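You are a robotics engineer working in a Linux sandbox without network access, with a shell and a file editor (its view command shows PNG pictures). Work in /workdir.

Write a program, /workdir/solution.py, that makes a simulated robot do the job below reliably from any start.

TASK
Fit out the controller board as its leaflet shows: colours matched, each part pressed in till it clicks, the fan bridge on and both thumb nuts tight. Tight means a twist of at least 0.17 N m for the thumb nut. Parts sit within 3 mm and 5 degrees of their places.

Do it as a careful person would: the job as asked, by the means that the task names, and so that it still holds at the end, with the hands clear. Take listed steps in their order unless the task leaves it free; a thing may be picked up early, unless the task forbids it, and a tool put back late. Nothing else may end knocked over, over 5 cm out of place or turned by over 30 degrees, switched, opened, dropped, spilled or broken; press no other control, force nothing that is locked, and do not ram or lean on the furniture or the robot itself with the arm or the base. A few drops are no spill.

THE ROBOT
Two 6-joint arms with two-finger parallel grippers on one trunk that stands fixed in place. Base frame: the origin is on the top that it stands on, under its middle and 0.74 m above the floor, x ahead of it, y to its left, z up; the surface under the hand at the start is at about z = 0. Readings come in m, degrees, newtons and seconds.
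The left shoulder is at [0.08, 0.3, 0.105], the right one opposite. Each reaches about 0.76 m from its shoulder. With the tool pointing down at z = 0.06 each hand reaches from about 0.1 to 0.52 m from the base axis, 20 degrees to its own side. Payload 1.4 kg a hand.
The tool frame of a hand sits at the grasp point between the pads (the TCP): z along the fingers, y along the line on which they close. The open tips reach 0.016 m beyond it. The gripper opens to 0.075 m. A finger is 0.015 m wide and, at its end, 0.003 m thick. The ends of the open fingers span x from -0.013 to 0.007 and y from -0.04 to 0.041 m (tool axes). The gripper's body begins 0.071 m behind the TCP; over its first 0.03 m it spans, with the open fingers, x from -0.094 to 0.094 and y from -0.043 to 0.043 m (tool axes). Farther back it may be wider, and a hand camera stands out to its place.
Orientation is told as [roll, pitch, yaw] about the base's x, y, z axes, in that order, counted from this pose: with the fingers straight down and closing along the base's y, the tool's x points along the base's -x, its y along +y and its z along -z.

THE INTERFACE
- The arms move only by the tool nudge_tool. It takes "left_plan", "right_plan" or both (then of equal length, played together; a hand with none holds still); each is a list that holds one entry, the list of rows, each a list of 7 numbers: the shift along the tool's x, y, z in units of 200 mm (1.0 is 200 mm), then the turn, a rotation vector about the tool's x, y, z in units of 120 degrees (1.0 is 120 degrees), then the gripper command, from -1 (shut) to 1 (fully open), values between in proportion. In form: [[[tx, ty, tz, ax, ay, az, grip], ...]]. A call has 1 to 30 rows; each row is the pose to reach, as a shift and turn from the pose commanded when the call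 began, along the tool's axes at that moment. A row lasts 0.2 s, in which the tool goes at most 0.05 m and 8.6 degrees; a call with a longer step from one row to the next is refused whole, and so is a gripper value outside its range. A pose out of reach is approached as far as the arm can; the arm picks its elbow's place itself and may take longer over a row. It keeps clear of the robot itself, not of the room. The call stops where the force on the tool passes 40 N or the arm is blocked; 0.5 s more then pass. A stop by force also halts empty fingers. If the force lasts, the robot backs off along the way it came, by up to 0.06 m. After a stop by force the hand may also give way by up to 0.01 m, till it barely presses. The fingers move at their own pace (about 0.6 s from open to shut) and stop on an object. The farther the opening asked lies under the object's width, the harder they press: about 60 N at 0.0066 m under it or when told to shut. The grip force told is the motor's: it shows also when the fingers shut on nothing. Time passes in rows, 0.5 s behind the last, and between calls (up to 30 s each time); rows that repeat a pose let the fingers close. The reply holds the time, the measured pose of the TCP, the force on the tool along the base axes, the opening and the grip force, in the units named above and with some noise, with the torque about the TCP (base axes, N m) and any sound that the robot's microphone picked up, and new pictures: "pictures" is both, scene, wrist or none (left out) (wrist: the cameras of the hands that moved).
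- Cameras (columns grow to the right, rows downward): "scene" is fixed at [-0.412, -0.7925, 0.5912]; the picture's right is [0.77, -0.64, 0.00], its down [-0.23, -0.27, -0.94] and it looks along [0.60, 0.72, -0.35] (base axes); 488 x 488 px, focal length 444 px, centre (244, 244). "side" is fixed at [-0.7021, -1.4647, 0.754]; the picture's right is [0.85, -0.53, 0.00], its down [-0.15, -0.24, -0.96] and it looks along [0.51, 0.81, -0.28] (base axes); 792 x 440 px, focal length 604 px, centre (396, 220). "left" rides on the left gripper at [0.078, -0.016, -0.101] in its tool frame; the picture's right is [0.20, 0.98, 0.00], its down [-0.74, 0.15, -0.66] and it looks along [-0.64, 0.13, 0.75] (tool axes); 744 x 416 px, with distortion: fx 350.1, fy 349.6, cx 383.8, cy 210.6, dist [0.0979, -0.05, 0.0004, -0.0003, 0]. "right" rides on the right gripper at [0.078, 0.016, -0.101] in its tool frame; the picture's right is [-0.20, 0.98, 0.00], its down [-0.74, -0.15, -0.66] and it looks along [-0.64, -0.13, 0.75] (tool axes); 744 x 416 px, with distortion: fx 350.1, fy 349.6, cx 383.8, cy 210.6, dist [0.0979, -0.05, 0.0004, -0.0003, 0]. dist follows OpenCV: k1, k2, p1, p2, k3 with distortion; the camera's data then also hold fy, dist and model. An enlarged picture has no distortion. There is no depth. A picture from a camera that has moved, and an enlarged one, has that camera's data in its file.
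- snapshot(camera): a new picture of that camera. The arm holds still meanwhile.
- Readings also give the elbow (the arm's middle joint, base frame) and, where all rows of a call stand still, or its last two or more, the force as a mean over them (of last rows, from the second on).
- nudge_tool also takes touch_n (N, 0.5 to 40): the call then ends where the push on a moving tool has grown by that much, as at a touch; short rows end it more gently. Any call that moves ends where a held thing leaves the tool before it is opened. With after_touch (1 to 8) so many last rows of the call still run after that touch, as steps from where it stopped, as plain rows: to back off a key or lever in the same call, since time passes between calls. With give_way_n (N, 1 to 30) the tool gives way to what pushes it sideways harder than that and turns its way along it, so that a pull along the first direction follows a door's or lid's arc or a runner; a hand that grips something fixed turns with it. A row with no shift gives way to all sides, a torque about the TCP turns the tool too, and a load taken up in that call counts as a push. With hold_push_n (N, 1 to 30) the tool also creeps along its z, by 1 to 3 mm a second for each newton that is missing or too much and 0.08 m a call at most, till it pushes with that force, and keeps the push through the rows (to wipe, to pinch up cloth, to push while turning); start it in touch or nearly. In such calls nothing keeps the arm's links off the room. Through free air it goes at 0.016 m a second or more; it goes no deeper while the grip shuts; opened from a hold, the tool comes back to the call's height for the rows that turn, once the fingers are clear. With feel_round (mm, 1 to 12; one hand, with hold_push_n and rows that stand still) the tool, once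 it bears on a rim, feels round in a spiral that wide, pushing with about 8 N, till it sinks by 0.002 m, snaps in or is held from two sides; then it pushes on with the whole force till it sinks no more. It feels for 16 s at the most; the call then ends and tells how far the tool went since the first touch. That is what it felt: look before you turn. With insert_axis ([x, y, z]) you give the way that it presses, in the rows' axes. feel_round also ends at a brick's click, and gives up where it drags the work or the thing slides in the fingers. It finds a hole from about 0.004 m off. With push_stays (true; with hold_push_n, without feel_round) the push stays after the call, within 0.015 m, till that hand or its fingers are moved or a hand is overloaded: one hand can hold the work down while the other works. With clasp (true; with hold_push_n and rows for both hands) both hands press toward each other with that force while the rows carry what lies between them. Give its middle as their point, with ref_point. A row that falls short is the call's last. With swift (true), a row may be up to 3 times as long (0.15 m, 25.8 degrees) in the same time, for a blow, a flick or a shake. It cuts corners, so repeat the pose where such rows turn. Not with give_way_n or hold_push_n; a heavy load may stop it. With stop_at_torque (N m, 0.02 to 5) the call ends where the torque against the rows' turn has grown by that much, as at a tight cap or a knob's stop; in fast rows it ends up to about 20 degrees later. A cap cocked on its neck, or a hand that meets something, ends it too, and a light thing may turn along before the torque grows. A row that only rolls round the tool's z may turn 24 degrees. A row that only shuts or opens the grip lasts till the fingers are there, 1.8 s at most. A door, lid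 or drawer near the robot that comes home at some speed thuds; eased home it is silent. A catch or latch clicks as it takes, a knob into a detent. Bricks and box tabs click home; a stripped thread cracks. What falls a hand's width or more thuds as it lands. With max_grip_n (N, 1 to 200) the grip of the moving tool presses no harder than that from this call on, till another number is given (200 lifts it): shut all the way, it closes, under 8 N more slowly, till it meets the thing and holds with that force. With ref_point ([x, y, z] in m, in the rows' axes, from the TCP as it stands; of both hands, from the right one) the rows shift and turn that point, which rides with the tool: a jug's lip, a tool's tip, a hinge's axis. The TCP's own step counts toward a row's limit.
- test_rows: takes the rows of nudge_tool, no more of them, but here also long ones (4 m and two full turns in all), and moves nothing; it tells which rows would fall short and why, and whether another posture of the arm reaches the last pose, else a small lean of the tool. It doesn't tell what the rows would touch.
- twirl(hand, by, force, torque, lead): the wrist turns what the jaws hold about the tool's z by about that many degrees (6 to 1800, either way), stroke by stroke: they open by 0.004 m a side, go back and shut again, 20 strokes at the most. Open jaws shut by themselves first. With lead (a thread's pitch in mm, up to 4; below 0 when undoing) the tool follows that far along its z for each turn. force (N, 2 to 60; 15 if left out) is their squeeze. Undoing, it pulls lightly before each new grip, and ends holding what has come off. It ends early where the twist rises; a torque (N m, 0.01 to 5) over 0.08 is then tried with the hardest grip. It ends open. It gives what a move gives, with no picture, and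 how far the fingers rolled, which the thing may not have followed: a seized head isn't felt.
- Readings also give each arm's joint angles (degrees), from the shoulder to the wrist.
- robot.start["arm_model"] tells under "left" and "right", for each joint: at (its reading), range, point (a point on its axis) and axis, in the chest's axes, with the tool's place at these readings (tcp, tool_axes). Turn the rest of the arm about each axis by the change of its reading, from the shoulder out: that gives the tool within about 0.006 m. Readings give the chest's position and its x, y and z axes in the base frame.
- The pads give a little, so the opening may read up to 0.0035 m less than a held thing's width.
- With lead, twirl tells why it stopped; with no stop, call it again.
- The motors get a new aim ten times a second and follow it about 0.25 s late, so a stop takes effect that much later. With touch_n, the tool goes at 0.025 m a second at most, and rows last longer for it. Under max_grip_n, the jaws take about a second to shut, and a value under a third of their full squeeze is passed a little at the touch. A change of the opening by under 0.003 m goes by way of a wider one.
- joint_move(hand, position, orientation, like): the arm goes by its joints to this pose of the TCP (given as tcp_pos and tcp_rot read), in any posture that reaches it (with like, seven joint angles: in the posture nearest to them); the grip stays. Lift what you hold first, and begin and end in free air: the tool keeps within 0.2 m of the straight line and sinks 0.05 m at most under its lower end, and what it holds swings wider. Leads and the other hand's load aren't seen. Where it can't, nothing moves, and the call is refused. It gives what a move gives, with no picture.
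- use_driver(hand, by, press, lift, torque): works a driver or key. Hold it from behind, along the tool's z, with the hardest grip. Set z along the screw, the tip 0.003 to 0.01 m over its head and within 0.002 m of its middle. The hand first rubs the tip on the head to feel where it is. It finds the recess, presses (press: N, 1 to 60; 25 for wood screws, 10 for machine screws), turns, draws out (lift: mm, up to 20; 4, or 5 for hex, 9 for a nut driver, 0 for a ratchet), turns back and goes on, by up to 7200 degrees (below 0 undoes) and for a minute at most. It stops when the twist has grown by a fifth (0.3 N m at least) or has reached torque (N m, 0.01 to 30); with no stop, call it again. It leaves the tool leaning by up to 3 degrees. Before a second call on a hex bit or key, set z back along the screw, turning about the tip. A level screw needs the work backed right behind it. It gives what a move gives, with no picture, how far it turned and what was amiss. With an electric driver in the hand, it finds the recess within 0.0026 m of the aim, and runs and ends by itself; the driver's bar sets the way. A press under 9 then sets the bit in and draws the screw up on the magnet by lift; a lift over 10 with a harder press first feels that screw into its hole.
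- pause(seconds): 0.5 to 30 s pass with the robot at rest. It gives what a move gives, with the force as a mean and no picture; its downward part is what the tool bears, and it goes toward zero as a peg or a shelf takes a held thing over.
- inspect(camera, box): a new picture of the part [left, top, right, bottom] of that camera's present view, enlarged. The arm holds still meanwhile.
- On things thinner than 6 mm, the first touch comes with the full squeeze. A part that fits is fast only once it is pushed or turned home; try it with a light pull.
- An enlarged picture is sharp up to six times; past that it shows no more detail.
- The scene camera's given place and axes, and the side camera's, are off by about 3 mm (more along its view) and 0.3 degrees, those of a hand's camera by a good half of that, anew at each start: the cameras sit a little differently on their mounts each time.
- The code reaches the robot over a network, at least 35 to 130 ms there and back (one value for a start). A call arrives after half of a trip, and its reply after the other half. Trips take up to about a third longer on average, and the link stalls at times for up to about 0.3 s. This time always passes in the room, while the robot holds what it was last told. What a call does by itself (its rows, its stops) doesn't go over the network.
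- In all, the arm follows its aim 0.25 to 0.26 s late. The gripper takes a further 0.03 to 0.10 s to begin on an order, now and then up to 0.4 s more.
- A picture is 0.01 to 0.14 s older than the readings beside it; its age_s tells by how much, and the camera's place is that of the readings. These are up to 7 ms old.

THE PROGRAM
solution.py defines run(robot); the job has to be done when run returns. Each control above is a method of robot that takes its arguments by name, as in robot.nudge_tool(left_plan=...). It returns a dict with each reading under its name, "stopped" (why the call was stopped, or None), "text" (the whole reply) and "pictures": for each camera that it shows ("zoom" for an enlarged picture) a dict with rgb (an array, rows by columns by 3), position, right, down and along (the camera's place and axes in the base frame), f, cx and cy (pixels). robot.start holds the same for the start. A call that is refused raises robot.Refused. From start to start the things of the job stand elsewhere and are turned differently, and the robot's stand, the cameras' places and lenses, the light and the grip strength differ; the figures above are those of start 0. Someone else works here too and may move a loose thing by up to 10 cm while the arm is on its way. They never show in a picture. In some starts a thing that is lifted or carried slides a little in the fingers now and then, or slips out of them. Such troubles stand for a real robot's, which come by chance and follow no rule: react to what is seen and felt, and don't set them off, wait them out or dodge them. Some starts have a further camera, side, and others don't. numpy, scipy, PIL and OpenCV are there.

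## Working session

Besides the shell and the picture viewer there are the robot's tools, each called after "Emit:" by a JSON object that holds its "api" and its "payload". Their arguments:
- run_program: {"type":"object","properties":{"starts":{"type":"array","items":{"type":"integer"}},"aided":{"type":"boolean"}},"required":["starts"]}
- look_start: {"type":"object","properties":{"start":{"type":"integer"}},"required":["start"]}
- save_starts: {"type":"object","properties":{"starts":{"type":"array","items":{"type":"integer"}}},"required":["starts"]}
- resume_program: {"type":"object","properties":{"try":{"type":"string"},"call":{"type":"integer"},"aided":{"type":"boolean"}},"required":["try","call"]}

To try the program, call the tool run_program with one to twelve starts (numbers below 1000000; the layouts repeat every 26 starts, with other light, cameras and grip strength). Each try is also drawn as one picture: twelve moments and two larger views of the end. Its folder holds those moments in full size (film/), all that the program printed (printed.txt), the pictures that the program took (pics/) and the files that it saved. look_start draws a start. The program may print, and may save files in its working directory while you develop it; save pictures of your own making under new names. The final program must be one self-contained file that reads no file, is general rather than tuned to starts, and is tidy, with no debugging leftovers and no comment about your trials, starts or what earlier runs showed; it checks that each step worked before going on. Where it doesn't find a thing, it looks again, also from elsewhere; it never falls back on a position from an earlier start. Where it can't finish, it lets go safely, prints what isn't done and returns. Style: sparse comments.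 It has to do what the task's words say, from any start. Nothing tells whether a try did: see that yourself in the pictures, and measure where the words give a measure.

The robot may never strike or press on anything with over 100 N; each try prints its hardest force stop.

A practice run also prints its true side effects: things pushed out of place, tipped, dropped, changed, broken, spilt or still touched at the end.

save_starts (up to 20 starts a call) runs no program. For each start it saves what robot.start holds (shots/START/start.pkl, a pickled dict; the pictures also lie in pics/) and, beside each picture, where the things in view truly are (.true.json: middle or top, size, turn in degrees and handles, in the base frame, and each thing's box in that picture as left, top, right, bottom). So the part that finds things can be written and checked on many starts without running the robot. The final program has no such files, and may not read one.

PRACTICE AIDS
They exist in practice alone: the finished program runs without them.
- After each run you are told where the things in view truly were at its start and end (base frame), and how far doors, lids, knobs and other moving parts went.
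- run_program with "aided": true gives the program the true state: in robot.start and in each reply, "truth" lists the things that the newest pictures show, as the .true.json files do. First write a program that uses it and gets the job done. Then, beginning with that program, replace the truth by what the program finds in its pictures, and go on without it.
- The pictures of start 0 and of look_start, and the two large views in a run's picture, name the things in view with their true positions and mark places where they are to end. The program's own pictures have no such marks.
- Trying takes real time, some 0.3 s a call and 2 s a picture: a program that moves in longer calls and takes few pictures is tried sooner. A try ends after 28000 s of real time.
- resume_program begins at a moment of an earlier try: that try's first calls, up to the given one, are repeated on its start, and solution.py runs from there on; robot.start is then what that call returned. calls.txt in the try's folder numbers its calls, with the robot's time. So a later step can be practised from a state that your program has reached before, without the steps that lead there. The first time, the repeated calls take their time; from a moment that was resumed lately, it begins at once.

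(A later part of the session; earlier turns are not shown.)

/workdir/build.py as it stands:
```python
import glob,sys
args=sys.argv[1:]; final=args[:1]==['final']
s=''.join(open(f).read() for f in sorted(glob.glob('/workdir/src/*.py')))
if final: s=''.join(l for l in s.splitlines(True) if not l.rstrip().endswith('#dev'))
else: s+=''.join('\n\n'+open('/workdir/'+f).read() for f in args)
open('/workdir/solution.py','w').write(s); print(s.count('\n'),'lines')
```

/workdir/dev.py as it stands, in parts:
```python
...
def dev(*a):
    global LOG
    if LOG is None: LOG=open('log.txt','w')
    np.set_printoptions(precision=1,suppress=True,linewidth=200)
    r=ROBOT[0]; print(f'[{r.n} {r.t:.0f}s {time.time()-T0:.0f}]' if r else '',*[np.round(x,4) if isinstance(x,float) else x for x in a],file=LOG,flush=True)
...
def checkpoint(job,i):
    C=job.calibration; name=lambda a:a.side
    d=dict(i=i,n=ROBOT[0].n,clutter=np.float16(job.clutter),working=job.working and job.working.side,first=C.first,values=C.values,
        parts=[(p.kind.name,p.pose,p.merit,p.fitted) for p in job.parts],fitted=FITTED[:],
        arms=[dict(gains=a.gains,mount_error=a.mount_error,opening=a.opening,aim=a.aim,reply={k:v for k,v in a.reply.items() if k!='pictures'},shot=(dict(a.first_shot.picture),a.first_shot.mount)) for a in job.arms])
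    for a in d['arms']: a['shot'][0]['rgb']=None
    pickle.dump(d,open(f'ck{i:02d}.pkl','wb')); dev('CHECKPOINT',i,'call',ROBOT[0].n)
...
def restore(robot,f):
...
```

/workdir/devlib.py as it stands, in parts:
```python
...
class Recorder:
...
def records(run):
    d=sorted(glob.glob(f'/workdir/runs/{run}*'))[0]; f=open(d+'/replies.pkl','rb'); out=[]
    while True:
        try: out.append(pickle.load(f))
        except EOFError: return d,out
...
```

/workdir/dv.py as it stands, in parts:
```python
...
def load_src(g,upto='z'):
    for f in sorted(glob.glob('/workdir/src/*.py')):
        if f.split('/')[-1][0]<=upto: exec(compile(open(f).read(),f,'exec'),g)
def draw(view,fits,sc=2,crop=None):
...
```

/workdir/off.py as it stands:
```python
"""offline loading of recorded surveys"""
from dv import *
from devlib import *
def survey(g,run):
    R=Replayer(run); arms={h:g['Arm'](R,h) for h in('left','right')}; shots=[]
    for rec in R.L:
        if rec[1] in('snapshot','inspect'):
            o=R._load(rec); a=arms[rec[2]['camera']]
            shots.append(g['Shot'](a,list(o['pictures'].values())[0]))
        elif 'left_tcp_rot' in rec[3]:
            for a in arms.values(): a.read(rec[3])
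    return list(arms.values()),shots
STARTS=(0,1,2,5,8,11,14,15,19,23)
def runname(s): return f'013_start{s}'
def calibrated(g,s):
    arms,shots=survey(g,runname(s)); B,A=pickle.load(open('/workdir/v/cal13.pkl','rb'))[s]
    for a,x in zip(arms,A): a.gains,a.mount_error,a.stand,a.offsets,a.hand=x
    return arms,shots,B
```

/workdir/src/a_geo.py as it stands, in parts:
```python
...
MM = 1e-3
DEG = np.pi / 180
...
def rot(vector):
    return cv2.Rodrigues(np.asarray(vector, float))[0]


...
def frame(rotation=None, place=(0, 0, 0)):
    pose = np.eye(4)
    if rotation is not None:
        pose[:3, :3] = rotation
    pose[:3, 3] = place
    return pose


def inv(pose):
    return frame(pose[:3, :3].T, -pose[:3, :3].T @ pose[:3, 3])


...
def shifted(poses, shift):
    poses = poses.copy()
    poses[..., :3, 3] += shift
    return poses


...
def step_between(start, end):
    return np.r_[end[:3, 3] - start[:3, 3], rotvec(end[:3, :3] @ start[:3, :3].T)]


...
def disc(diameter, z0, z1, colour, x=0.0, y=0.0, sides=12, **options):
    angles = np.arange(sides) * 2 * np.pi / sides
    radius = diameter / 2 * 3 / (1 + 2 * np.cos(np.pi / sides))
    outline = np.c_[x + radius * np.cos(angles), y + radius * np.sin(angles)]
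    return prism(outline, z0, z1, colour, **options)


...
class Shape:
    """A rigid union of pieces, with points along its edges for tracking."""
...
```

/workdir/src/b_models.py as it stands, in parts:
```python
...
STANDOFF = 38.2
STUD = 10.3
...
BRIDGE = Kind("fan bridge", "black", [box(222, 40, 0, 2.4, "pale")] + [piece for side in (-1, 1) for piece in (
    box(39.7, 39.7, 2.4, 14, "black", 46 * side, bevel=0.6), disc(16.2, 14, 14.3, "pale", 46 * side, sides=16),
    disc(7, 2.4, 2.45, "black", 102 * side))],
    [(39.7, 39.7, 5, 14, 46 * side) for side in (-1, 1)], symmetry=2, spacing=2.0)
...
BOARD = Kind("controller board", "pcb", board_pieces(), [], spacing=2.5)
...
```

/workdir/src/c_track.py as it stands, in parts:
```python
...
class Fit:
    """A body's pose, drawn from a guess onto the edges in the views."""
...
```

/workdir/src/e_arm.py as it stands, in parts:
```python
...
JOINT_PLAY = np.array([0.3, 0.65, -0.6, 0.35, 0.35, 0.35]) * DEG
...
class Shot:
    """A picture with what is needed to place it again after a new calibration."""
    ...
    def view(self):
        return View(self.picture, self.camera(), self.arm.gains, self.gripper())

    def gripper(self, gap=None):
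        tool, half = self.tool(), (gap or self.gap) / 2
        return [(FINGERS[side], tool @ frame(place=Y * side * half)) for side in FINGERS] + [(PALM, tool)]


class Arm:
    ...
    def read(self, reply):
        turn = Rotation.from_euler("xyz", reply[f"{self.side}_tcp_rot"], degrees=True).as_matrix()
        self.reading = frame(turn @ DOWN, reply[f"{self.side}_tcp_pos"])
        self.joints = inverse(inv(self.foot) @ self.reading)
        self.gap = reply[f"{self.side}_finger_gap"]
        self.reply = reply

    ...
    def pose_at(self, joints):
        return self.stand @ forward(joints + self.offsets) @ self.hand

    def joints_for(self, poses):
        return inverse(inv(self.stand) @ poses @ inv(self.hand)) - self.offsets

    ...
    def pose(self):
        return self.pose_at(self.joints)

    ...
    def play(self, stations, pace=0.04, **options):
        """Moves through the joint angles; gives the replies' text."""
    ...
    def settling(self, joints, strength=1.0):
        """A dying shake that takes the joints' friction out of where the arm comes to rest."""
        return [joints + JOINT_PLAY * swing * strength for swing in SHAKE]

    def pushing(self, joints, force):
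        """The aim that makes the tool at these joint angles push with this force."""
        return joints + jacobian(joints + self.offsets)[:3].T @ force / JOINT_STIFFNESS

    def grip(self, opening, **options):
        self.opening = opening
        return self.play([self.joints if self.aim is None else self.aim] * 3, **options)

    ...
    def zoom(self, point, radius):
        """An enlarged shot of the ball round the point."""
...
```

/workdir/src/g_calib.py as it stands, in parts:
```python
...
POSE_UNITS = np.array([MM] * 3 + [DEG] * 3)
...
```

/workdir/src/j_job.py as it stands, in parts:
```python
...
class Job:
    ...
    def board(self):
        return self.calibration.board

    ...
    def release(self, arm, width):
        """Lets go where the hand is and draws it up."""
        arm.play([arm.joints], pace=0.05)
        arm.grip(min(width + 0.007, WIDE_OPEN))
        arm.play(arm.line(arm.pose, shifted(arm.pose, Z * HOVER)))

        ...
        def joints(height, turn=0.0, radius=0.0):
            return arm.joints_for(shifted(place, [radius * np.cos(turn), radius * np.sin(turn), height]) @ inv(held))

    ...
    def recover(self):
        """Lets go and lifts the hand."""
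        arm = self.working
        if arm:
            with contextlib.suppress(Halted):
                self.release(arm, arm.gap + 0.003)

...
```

View /workdir/v/a.png

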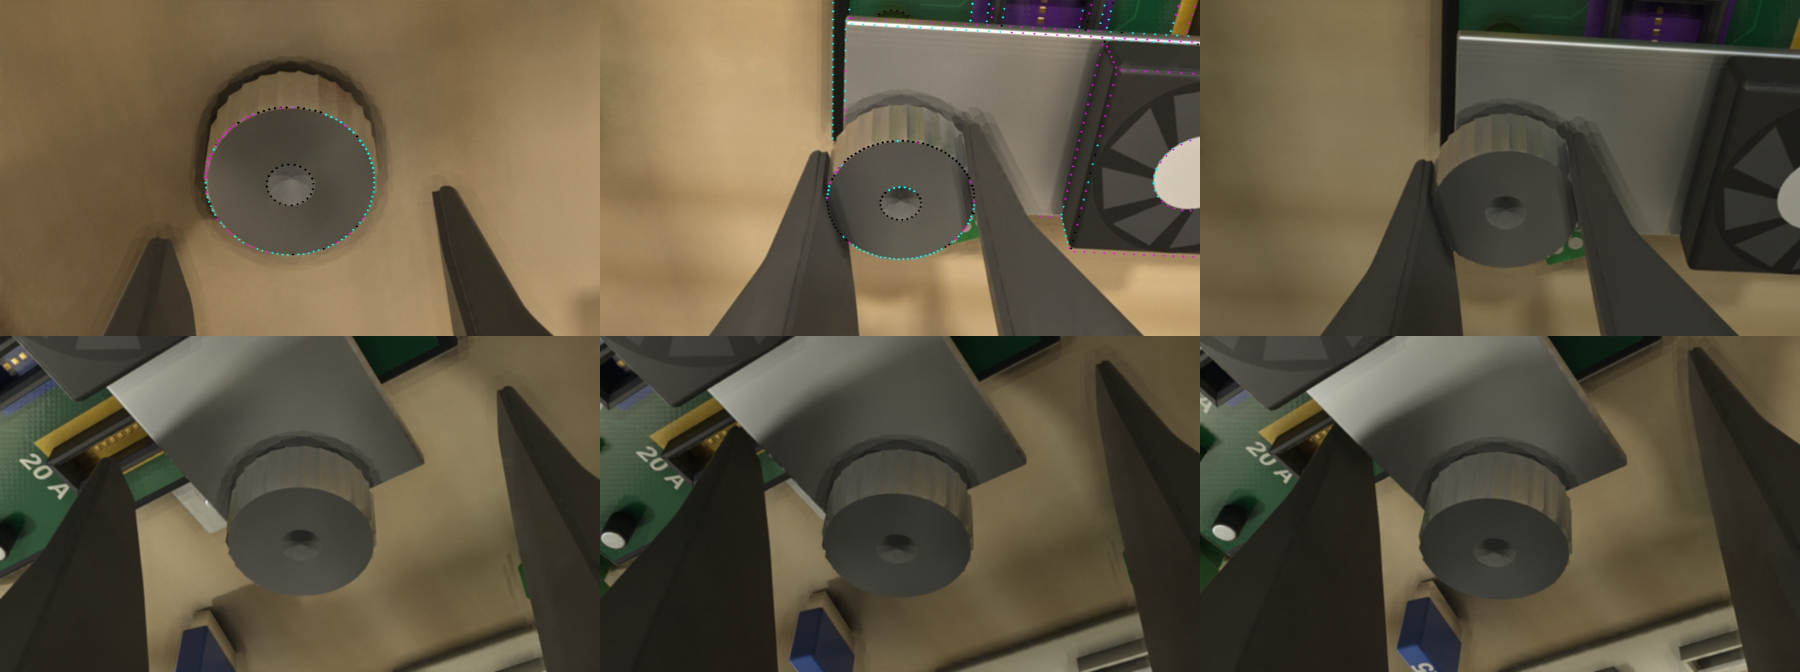

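```bash
cd /workdir
cat > opt.py <<'E'
def run(robot):
    ROBOT[0]=robot=Recorder(robot)
    job,_=restore(robot,'/workdir/runs/018_start2/ck99.pkl'); held,place,width=pickle.load(open('/workdir/runs/018_start2/nut.pkl','rb')); arm=job.arms[1]
    def rep(tag,text=''):
        e=step_between(place,arm.pose@held)/POSE_UNITS
        dev(tag,e[:3],round(arm.joints[5]/DEG,1),'lag',round((arm.aim[5]-arm.joints[5])/DEG,1) if arm.aim is not None else None,arm.gap,arm.reply[arm.side+'_grip_force'],arm.reply[arm.side+'_ft_force'][2],arm.reply[arm.side+'_wrist_torque'][2],[l for l in text.split('\n') if l.startswith(('heard','stopped'))])
    axis=place.copy(); axis[:3,3]=(arm.pose@held)[:3,3]
    def at(a,z=0): return arm.joints_for(shifted(axis,Z*z)@frame(rot(-Z*a*DEG))@inv(held))
    a0=0; z=0
    for k in range(10):
        for lo,hi in ((a0,10),(10,60)):
            rep(f'turn{k} {hi}',arm.play([arm.pushing(at(a,z),-3*Z) for a in np.linspace(lo,hi,int((hi-lo)/6)+2)]))
        z=(arm.pose@held)[2,3]-axis[2,3]+0.0003
        if arm.aim[5]-arm.joints[5]>2*DEG: break
        arm.play([at(60,z)]); arm.grip(width+0.006)
        arm.play([at(a,z) for a in np.linspace(60,-60,19)]+arm.settling(at(-60,z),0.5)); rep('  back')
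        if k%3==0: arm.zoom(place[:3,3],0.03)
        arm.grip(0,max_grip_n=20); a0=-60
    arm.grip(width+0.008); arm.zoom(place[:3,3],0.03); job.release(arm,width)
E
python build.py dev.py opt.py
```

```text
1698 lines
```

Emit:
{"api": "resume_program", "payload": {"try": "018_start2", "call": 104}}

```text
start 2: the program ran to its end; ended at 388 s after 69 calls; force stops 0; side effects: none; picture: runs/019_start2/film.png
truly, at the start (base frame, m): fan bridge middle [0.466, -0.027, 0.007], turned -89.0 degrees; red driver module middle [0.175, -0.002, 0.011], turned -17.0 degrees; red heat sink middle [0.413, 0.105, 0.009], turned -54.0 degrees; blue driver module middle [0.212, 0.091, 0.011], turned -121.0 degrees; blue heat sink middle [0.349, 0.121, 0.009], turned 37.0 degrees; yellow driver module middle [0.204, -0.061, 0.011], turned -26.0 degrees; yellow heat sink middle [0.312, 0.09, 0.009], turned -166.0 degrees; purple driver module middle [0.387, 0.175, 0.011], turned -99.0 degrees; purple heat sink middle [0.154, -0.112, 0.009], turned -73.0 degrees; terminal block middle [0.413, -0.179, 0.011], turned -69.0 degrees; terminal block middle [0.231, -0.212, 0.011], turned -105.0 degrees; terminal block middle [0.107, -0.12, 0.011], turned 111.0 degrees; terminal block middle [0.398, -0.288, 0.011], turned 37.0 degrees; processor module middle [0.41, 0.049, 0.01], turned -103.0 degrees; relay middle [0.447, 0.175, 0.016], turned -144.0 degrees; red fuse middle [0.221, -0.379, 0.015], turned -113.0 degrees
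truly, at the end (base frame, m): fan bridge middle [0.367, -0.1, 0.057], turned -90.0 degrees; red driver module middle [0.175, -0.002, 0.011], turned -17.0 degrees; red heat sink middle [0.413, 0.105, 0.009], turned -54.0 degrees; blue driver module middle [0.212, 0.091, 0.011], turned -121.0 degrees; blue heat sink middle [0.349, 0.121, 0.009], turned 37.0 degrees; yellow driver module middle [0.204, -0.061, 0.011], turned -26.0 degrees; yellow heat sink middle [0.312, 0.09, 0.009], turned -166.0 degrees; purple driver module middle [0.387, 0.175, 0.011], turned -99.0 degrees; purple heat sink middle [0.154, -0.112, 0.009], turned -73.0 degrees; terminal block middle [0.413, -0.179, 0.011], turned -69.0 degrees; terminal block middle [0.231, -0.212, 0.011], turned -105.0 degrees; terminal block middle [0.107, -0.12, 0.011], turned 111.0 degrees; terminal block middle [0.398, -0.288, 0.011], turned 37.0 degrees; processor module middle [0.41, 0.049, 0.01], turned -103.0 degrees; relay middle [0.447, 0.175, 0.016], turned -144.0 degrees; red fuse middle [0.221, -0.379, 0.015], turned -113.0 degrees
```

```bash
cd /workdir; ls runs | tail -2; cat runs/019_start2/log.txt | cut -c1-200; wc -l runs/018_start2/calls.txt; tail -3 runs/018_start2/calls.txt | cut -c1-150
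```

```text
018_start2
019_start2
[105 230s 28] turn0 10 [ 2.2  0.2 -2.3] 7.1 lag 0.7 0.0235 58.8 0.5 0.12 []
[106 232s 30] turn0 60 [ 1.2  0.4 -2.7] 51.8 lag 0.9 0.0231 58.6 4.9 0.08 []
[109 240s 35]   back [ 1.3  0.8 -4.5] -54.3 lag -0.2 0.03 0.0 0.5 0.01 []
[112 245s 39] turn1 10 [ 1.1 -0.1 -5.3] 7.2 lag 0.6 0.0236 16.8 -0.9 0.06 []
[113 248s 41] turn1 60 [ 1.  -0.3 -5.5] 52.2 lag 0.5 0.0236 17.2 1.0 0.04 []
[116 256s 45]   back [ 0.7  0.4 -7.5] -54.5 lag -0.1 0.0307 0.0 -0.6 -0.01 []
[118 261s 49] turn2 10 [ 0.7 -0.3 -8.4] 7.1 lag 0.6 0.0238 16.9 0.0 0.08 []
[119 264s 51] turn2 60 [ 0.5 -0.  -8.4] 52.1 lag 0.6 0.0239 17.9 3.9 0.09 []
[122 272s 55]   back [  1.1   1.  -10.2] -54.3 lag -0.2 0.0306 0.1 -0.3 -0.01 []
[124 277s 60] turn3 10 [  1.    0.2 -10.8] 7.1 lag 0.6 0.024 17.5 -0.3 0.1 []
[125 279s 63] turn3 60 [  0.9  -0.  -10.5] 51.7 lag 1.0 0.024 17.5 1.9 0.15 []
[128 287s 69]   back [  2.4   1.3 -10.6] -54.4 lag -0.1 0.0308 0.0 0.6 -0.04 []
[131 292s 76] turn4 10 [  1.7  -0.2 -10.6] 6.4 lag 1.4 0.0237 16.8 1.6 0.13 []
[132 295s 80] turn4 60 [  0.8   0.4 -10.7] 51.5 lag 1.2 0.0237 17.0 4.2 0.13 []
[135 303s 85]   back [  2.    1.1 -10.5] -54.6 lag 0.0 0.031 0.1 1.3 0.01 []
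[137 308s 91] turn5 10 [  1.8   0.5 -10.8] 6.5 lag 1.3 0.0236 17.3 1.8 0.19 []
[138 311s 95] turn5 60 [  0.8  -0.1 -10.7] 51.3 lag 1.4 0.0236 17.3 3.8 0.13 []
[141 319s 102]   back [  2.3   1.3 -10.5] -54.0 lag -0.5 0.0309 0.2 0.6 -0.02 []
[143 324s 108] turn6 10 [  1.1   0.2 -10.7] 6.6 lag 1.2 0.0238 17.3 2.1 0.16 []
[144 327s 112] turn6 60 [  0.5   0.5 -10.7] 51.5 lag 1.2 0.0238 17.3 4.7 0.18 []
[147 335s 118]   back [  1.8   1.4 -10.6] -54.4 lag -0.1 0.0306 0.0 0.4 0.02 []
[150 340s 124] turn7 10 [  1.5   0.2 -10.9] 6.7 lag 1.1 0.0238 16.5 1.0 0.15 []
[151 342s 127] turn7 60 [  0.7   0.5 -10.8] 51.9 lag 0.8 0.0239 16.2 3.3 0.15 []
[154 350s 131]   back [  1.7   1.1 -10.6] -54.3 lag -0.3 0.0306 0.0 0.5 -0.02 []
[156 355s 137] turn8 10 [  1.6  -0.1 -10.8] 6.7 lag 1.1 0.0236 17.4 3.7 0.17 []
[157 358s 140] turn8 60 [  0.7   0.9 -10.7] 51.7 lag 1.0 0.0236 17.4 4.6 0.18 []
[160 366s 145]   back [  2.7   0.9 -10.3] -54.4 lag -0.1 0.0307 0.0 0.5 -0.04 []
[162 371s 150] turn9 10 [  1.2   0.  -10.8] 6.5 lag 1.3 0.0235 17.7 4.0 0.19 []
[163 374s 154] turn9 60 [  0.4   0.3 -10.9] 51.6 lag 1.1 0.0235 17.8 3.7 0.13 []
[166 382s 158]   back [  2.    1.4 -10.2] -54.3 lag -0.2 0.0307 0.0 0.7 -0.02 []
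112 runs/018_start2/calls.txt
110 420.7 s inspect
111 470.9 s twirl
112 471.0 s inspect
```

```bash
cd /workdir; python - <<'E'
import cv2,numpy as np,glob
d='/workdir/runs/019_start2/'
F=sorted(glob.glob(d+'pics/*zoom.png')); print(F)
ims=[cv2.resize(cv2.imread(f)[:,130:614],(600,517)) for f in F[-5:]]; ims.append(0*ims[0])
cv2.imwrite('/workdir/v/a.png',np.vstack([np.hstack(ims[:3]),np.hstack(ims[3:])]))
E
```

```text
['/workdir/runs/019_start2/pics/129_zoom.png', '/workdir/runs/019_start2/pics/136_zoom.png', '/workdir/runs/019_start2/pics/158_zoom.png', '/workdir/runs/019_start2/pics/180_zoom.png', '/workdir/runs/019_start2/pics/201_zoom.png', '/workdir/runs/019_start2/pics/204_zoom.png']
```

View /workdir/v/a.png

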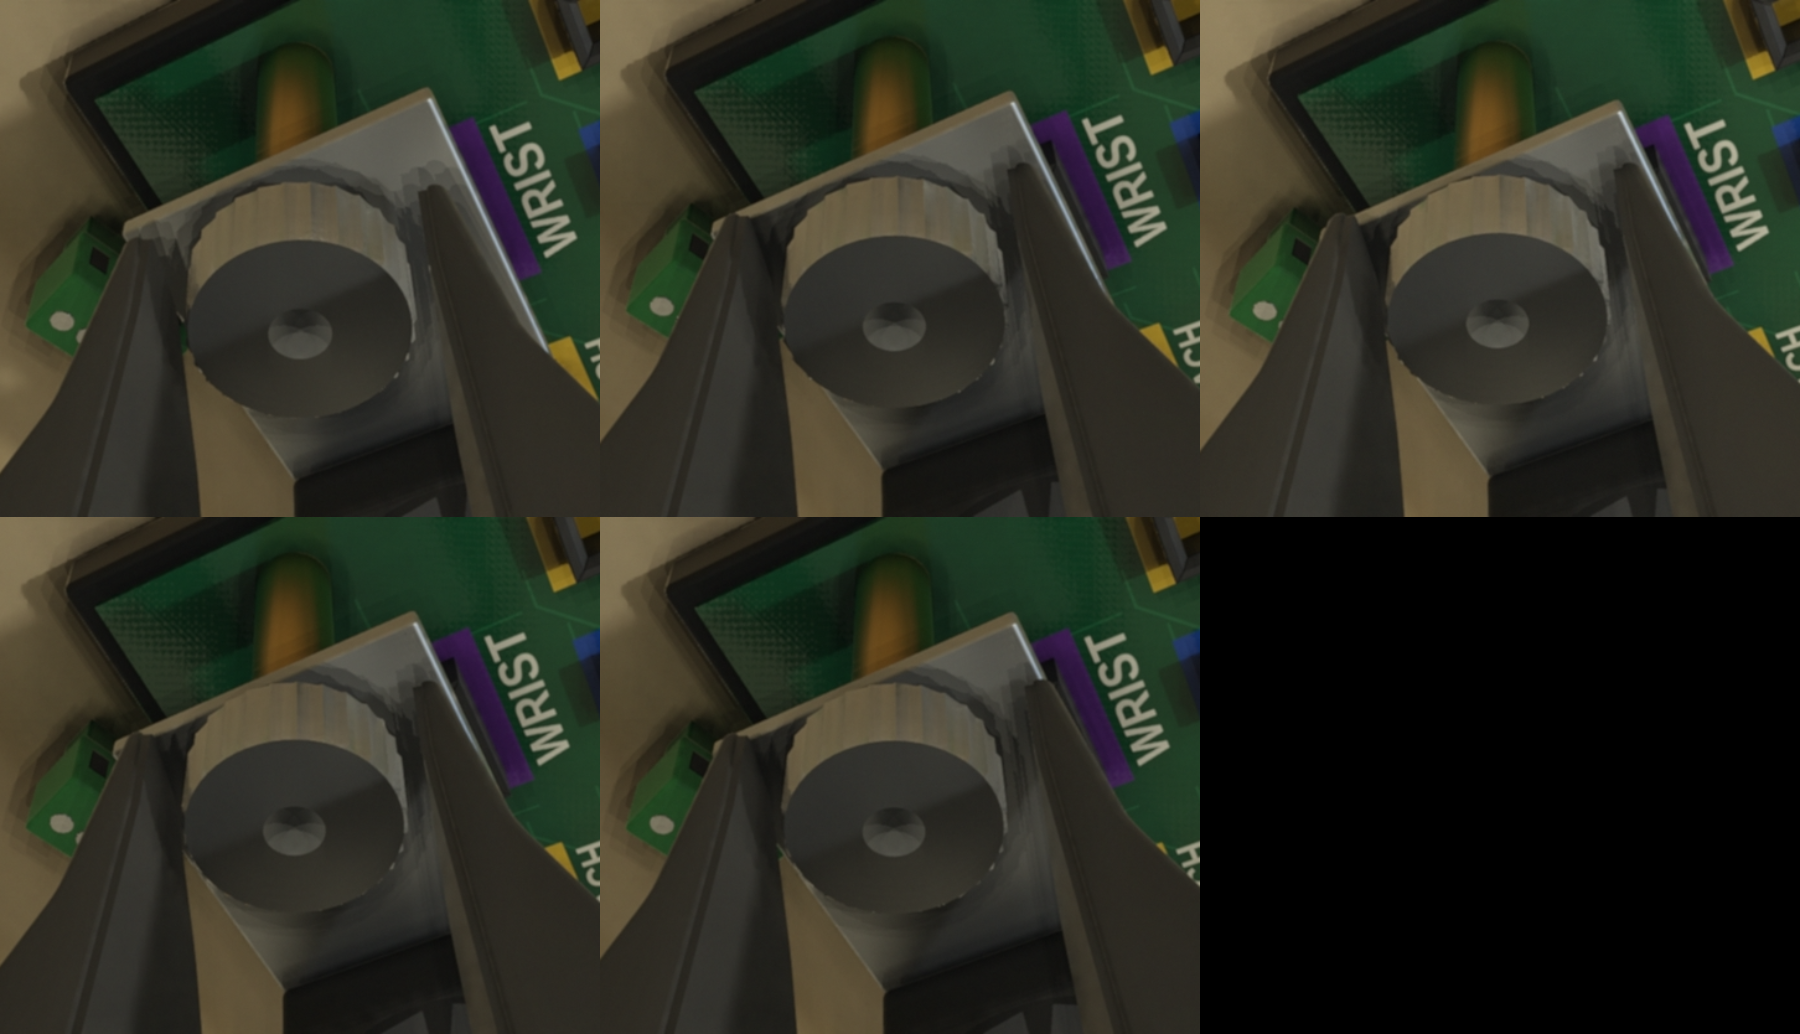

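```bash
cd /workdir; cat > t9.py <<'E'
from off import *
import sys
load_src(globals(),'j'); exec(open('dev.py').read())
run=sys.argv[1]; ck=sys.argv[2]
d,L=records(run); F=sorted(glob.glob(d+'/pics/*zoom.png'),key=lambda f:int(f.split('/')[-1].split('_')[0]))
class R: pass
job,_=restore(R(),'runs/'+ck); recs=[r for r in L if r[1]=='inspect']; F=F[-len(recs):]
N=Shape([disc(24.5,1,12.3,'wood',sides=24,traced=False),disc(24.5,12.3,12.4,'finger',sides=24)],1.0)
sx=float(sys.argv[3]); ims=[]
for r in L:
    if 'left_tcp_rot' in r[3]:
        for a in job.arms: a.read(r[3])
    if r[1]=='inspect':
        arm=job.arms[r[2]['camera']=='right']; p=dict(r[3]['pictures']['zoom'],rgb=cv2.imread(F.pop(0))[...,::-1].copy()); sh=Shot(arm,p); v=sh.view()
        P=job.board@frame(place=(sx*MM,.044,.045))
        host=Fit([v],BOARD.shape,job.board,(.003,.003,.0015,.004,.004,.01),sh.gripper()+[(N,P),(BRIDGE.shape,job.board@frame(place=(0,.044,.0382)))],(4,3,2,1,.6))
        P=host.pose@frame(place=(sx*MM,.044,.044))
        f=Fit([v],N,P,(.0001,.0001,.005,.001,.001,.001),sh.gripper(),(4,3,2,1,.6,.4))
        g=Fit([v],N,P,(.005,.005,.005,.001,.001,.001),sh.gripper(),(4,3,2,1,.6,.4))
        print(r[0],round(host.quality,2),host.count,round(f.quality,2),(inv(host.pose)@f.pose)[:3,3]/MM-[sx,44,40.6],round(g.quality,2),(inv(host.pose)@g.pose)[:3,3]/MM-[sx,44,40.6])
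        ims.append(draw(v,[host,f],1))
cv2.imwrite('v/a.png',np.hstack([ims[0],ims[-1]]))
E
python t9.py 019_start2 018_start2/ck99.pkl 102
```

```text
110 0.85 339 0.55 [-0.    0.    8.27] 0.74 [-2.01  1.14  4.75]
129 0.86 357 0.58 [-0.   -0.    7.23] 0.73 [-1.88  1.08  4.09]
148 0.84 373 0.57 [-0.   0.   6.3] 0.76 [-1.87  1.06  3.12]
167 0.84 322 0.55 [-0.    0.    5.27] 0.74 [-1.85  1.06  2.05]
170 0.83 309 0.53 [0.   0.   5.32] 0.72 [-1.85  1.08  2.1 ]
```

View /workdir/v/a.png

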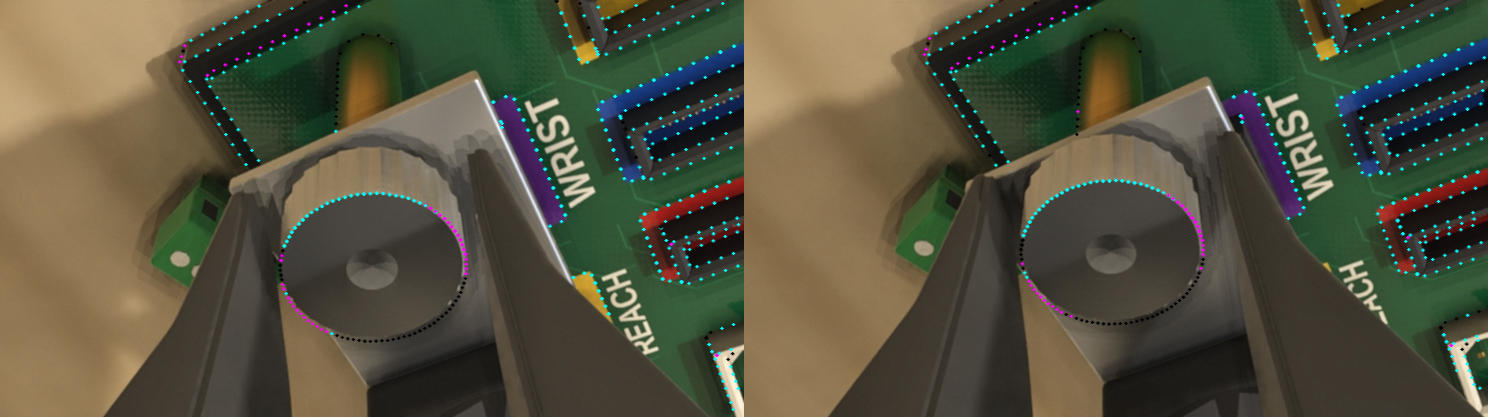

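```bash
cd /workdir
cat > opt.py <<'E'
def run(robot):
    ROBOT[0]=robot=Recorder(robot)
    job,_=restore(robot,'/workdir/runs/018_start2/ck99.pkl'); held,place,width=pickle.load(open('/workdir/runs/018_start2/nut.pkl','rb')); arm=job.arms[1]
    def rep(tag,text=''):
        e=step_between(place,arm.pose@held)/POSE_UNITS
        dev(tag,e[:3],round(arm.joints[5]/DEG,1),'lag',round((arm.aim[5]-arm.joints[5])/DEG,1) if arm.aim is not None else None,arm.gap,arm.reply[arm.side+'_grip_force'],arm.reply[arm.side+'_ft_force'][2],arm.reply[arm.side+'_wrist_torque'][2],[l for l in text.split('\n') if l.startswith(('heard','stopped'))])
    axis=place.copy(); axis[:3,3]=(arm.pose@held)[:3,3]
    def at(a,z=0): return arm.joints_for(shifted(axis,Z*z)@frame(rot(-Z*a*DEG))@inv(held))
    a0=0
    for a in (0,15,40,110):
        rep(f'to {a}',arm.play([arm.pushing(at(b),-4*Z) for b in np.linspace(a0,a,int((a-a0)/8)+2)])); a0=a
        rep('  pull',arm.play([arm.pushing(at(a),3*Z)+JOINT_PLAY*k for k in (1,-1,.5,0)]))
    z=-0.004
    for k in range(14):
        arm.opening=width+0.006
        arm.play([at(a0,z if k else 0)]*2+[at(a,z) for a in np.linspace(a0,-115,int((a0+115)/7.9)+2)]); rep('  back')
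        arm.grip(0,max_grip_n=30)
        try: rep(f'turn{k}',arm.play([at(a,z) for a in np.linspace(-115,115,31)[1:]],stop_at_torque=0.2)); a0=115
        except Halted: rep(f'halt{k}',arm.reply['text']); break
    j=arm.joints; rep('anchor',arm.play([j]*2)); arm.zoom(place[:3,3],0.03); checkpoint(job,98)
    arm.grip(0,max_grip_n=200)
    for d in (1,2,3,4,6,8,11,14,18,24,30,40):
        t=arm.play([arm.joints_for(frame(place=axis[:3,3])@frame(rot(-Z*d*DEG))@frame(place=-axis[:3,3])@arm.pose_at(j))]*3); rep(f'twist {d}',t)
        if 'heard' in t: break
    arm.play([arm.joints]); arm.grip(width+0.008); arm.zoom(place[:3,3],0.03); job.release(arm,width)
E
python build.py dev.py opt.py
```

```text
1704 lines
```

Emit:
{"api": "resume_program", "payload": {"try": "018_start2", "call": 104}}

```text
start 2: the program ran to its end; ended at 437 s after 79 calls; force stops 0; side effects: none; picture: runs/020_start2/film.png
truly, at the start (base frame, m): fan bridge middle [0.466, -0.027, 0.007], turned -89.0 degrees; red driver module middle [0.175, -0.002, 0.011], turned -17.0 degrees; red heat sink middle [0.413, 0.105, 0.009], turned -54.0 degrees; blue driver module middle [0.212, 0.091, 0.011], turned -121.0 degrees; blue heat sink middle [0.349, 0.121, 0.009], turned 37.0 degrees; yellow driver module middle [0.204, -0.061, 0.011], turned -26.0 degrees; yellow heat sink middle [0.312, 0.09, 0.009], turned -166.0 degrees; purple driver module middle [0.387, 0.175, 0.011], turned -99.0 degrees; purple heat sink middle [0.154, -0.112, 0.009], turned -73.0 degrees; terminal block middle [0.413, -0.179, 0.011], turned -69.0 degrees; terminal block middle [0.231, -0.212, 0.011], turned -105.0 degrees; terminal block middle [0.107, -0.12, 0.011], turned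 111.0 degrees; terminal block middle [0.398, -0.288, 0.011], turned 37.0 degrees; processor module middle [0.41, 0.049, 0.01], turned -103.0 degrees; relay middle [0.447, 0.175, 0.016], turned -144.0 degrees; red fuse middle [0.221, -0.379, 0.015], turned -113.0 degrees
truly, at the end (base frame, m): fan bridge middle [0.366, -0.1, 0.057], turned -90.0 degrees; red driver module middle [0.175, -0.002, 0.011], turned -17.0 degrees; red heat sink middle [0.413, 0.105, 0.009], turned -54.0 degrees; blue driver module middle [0.212, 0.091, 0.011], turned -121.0 degrees; blue heat sink middle [0.349, 0.121, 0.009], turned 37.0 degrees; yellow driver module middle [0.204, -0.061, 0.011], turned -26.0 degrees; yellow heat sink middle [0.312, 0.09, 0.009], turned -166.0 degrees; purple driver module middle [0.387, 0.175, 0.011], turned -99.0 degrees; purple heat sink middle [0.154, -0.112, 0.009], turned -73.0 degrees; terminal block middle [0.413, -0.179, 0.011], turned -69.0 degrees; terminal block middle [0.231, -0.212, 0.011], turned -105.0 degrees; terminal block middle [0.107, -0.12, 0.011], turned 111.0 degrees; terminal block middle [0.398, -0.288, 0.011], turned 37.0 degrees; processor module middle [0.41, 0.049, 0.01], turned -103.0 degrees; relay middle [0.447, 0.175, 0.016], turned -144.0 degrees; red fuse middle [0.221, -0.379, 0.015], turned -113.0 degrees
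```

```bash
cd /workdir; cat runs/020_start2/log.txt | cut -c1-200; python t9.py 020_start2 018_start2/ck99.pkl 102
```

```text
[105 229s 1] to 0 [ 2.1  1.2 -2.5] -1.1 lag 0.1 0.0232 59.2 2.3 0.0 []
[106 231s 3]   pull [ 0.4  1.2 -1.5] -1.0 lag -0.0 0.0232 58.7 -2.1 0.03 []
[107 232s 4] to 15 [ 2.   0.3 -2.4] 11.6 lag 0.6 0.0232 59.1 3.8 0.05 []
[108 233s 5]   pull [ 1.4  0.5 -0.4] 11.8 lag 0.3 0.0232 58.9 -0.4 0.0 []
[109 235s 6] to 40 [ 1.7 -0.1 -2.5] 33.9 lag 0.6 0.0231 59.3 5.9 0.05 []
[110 236s 8]   pull [ 1.2  0.6 -1.5] 34.0 lag 0.5 0.0231 58.9 -1.2 0.02 []
[111 239s 10] to 110 [ 0.3  0.3 -2.9] 100.9 lag 0.6 0.0231 58.2 4.6 0.06 []
[112 240s 11]   pull [ 0.4  0.9 -2. ] 101.3 lag 0.2 0.0231 59.2 -1.5 0.04 []
[114 248s 15]   back [ 1.2  1.7 -9. ] -107.5 lag -0.5 0.0303 0.1 1.5 -0.06 []
[117 258s 22] turn0 [ 0.2  0.6 -9.3] 106.3 lag 0.5 0.024 27.3 0.7 0.09 []
[119 266s 25]   back [ 1.2  1.1 -8.3] -107.5 lag -0.6 0.0299 0.1 0.9 -0.02 []
[122 275s 34] turn1 [ 0.2  1.  -8.8] 106.5 lag 0.3 0.0236 28.0 0.9 0.07 []
[124 284s 38]   back [ 1.3  1.8 -8.4] -107.6 lag -0.4 0.0308 0.0 1.0 -0.04 []
[127 294s 46] turn2 [ 0.4  1.1 -8.8] 106.2 lag 0.6 0.0239 28.9 -0.1 0.04 []
[129 302s 50]   back [ 1.1  2.  -8.5] -107.5 lag -0.5 0.031 0.0 1.3 -0.01 []
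[132 311s 58] turn3 [ 0.1  1.3 -8.2] 106.2 lag 0.6 0.024 27.2 0.8 0.13 []
[134 320s 61]   back [ 1.4  2.5 -7.9] -107.6 lag -0.5 0.0307 0.0 -0.4 -0.06 []
[137 329s 68] turn4 [ 0.1  1.6 -8.1] 106.2 lag 0.5 0.0235 27.5 0.4 0.07 []
[139 337s 71]   back [ 0.9  2.1 -8.6] -107.4 lag -0.6 0.0306 0.0 0.2 -0.08 []
[142 347s 78] turn5 [ 0.1  1.1 -8.6] 106.4 lag 0.4 0.0239 28.9 1.8 0.13 []
[144 355s 82]   back [ 1.7  1.9 -7.9] -108.0 lag -0.1 0.0308 0.0 -0.1 -0.01 []
[147 365s 90] turn6 [ 0.2  1.3 -8.5] 106.0 lag 0.8 0.0236 27.6 1.0 0.08 []
[149 373s 94]   back [ 1.4  2.  -8.7] -107.4 lag -0.6 0.0305 0.1 1.0 -0.03 []
[152 384s 104] turn7 [ 0.1  1.6 -8.8] 106.5 lag 0.3 0.0236 28.1 0.0 0.08 []
[154 392s 108]   back [ 1.1  2.6 -8.3] -107.3 lag -0.7 0.0302 0.0 -0.2 -0.08 []
[157 401s 116] turn8 [ 0.   0.8 -8.7] 106.0 lag 0.7 0.0238 29.4 0.7 0.06 []
[159 409s 119]   back [ 0.9  1.6 -8.3] -107.4 lag -0.7 0.0311 0.0 1.0 -0.05 []
[161 414s 123] halt9 [ 1.5  1.9 -8.5] -68.0 lag None 0.0233 27.1 0.7 -0.07 ['stopped in row 6 (right hand): the torque grew by the amount asked; the commanded pose is now the measured one']
[163 416s 125] anchor [ 1.3  2.  -8.7] -67.8 lag -0.1 0.0233 26.0 -0.5 0.01 []
[164 416s 126] CHECKPOINT 98 call 164
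[166 418s 128] twist 1 [ 1.2  2.1 -8.7] -67.8 lag 0.8 0.0231 57.5 -0.2 0.12 []
[167 419s 129] twist 2 [ 1.3  1.9 -8.8] -67.7 lag 1.6 0.023 57.3 0.2 0.19 []
[168 421s 131] twist 3 [ 1.2  1.9 -8.8] -67.2 lag 2.0 0.023 57.2 0.4 0.22 []
[169 422s 132] twist 4 [ 1.1  1.5 -8.8] -66.3 lag 2.1 0.023 57.3 0.1 0.21 []
[170 423s 133] twist 6 [ 1.2  1.5 -8.8] -64.6 lag 2.2 0.0231 57.4 0.1 0.25 []
[171 424s 134] twist 8 [ 1.3  1.5 -8.7] -63.0 lag 2.5 0.0231 57.4 -0.2 0.32 []
[172 426s 135] twist 11 [ 1.7  1.5 -8.6] -60.4 lag 2.7 0.0231 57.4 0.4 0.34 []
[173 427s 136] twist 14 [ 1.5  1.3 -8.7] -57.8 lag 2.8 0.0231 57.6 0.5 0.27 []
[174 428s 137] twist 18 [ 1.2  1.4 -8.7] -54.3 lag 3.0 0.0231 57.3 -0.6 0.43 []
[175 429s 139] twist 24 [ 1.6  1.4 -8.6] -49.3 lag 3.4 0.0231 58.0 -0.2 0.47 []
[176 430s 140] twist 30 [ 1.9  1.4 -8.6] -44.2 lag 3.8 0.0231 57.4 0.5 0.52 []
[177 432s 142] twist 40 [ 2.1  1.2 -8.6] -36.1 lag 4.6 0.0231 58.2 -0.5 0.65 []
164 0.84 446 0.59 [0.   0.01 2.25] 0.67 [-1.36  0.48  0.05]
180 0.8 294 0.6 [0.   0.   2.62] 0.67 [-1.01  1.27  0.01]
```

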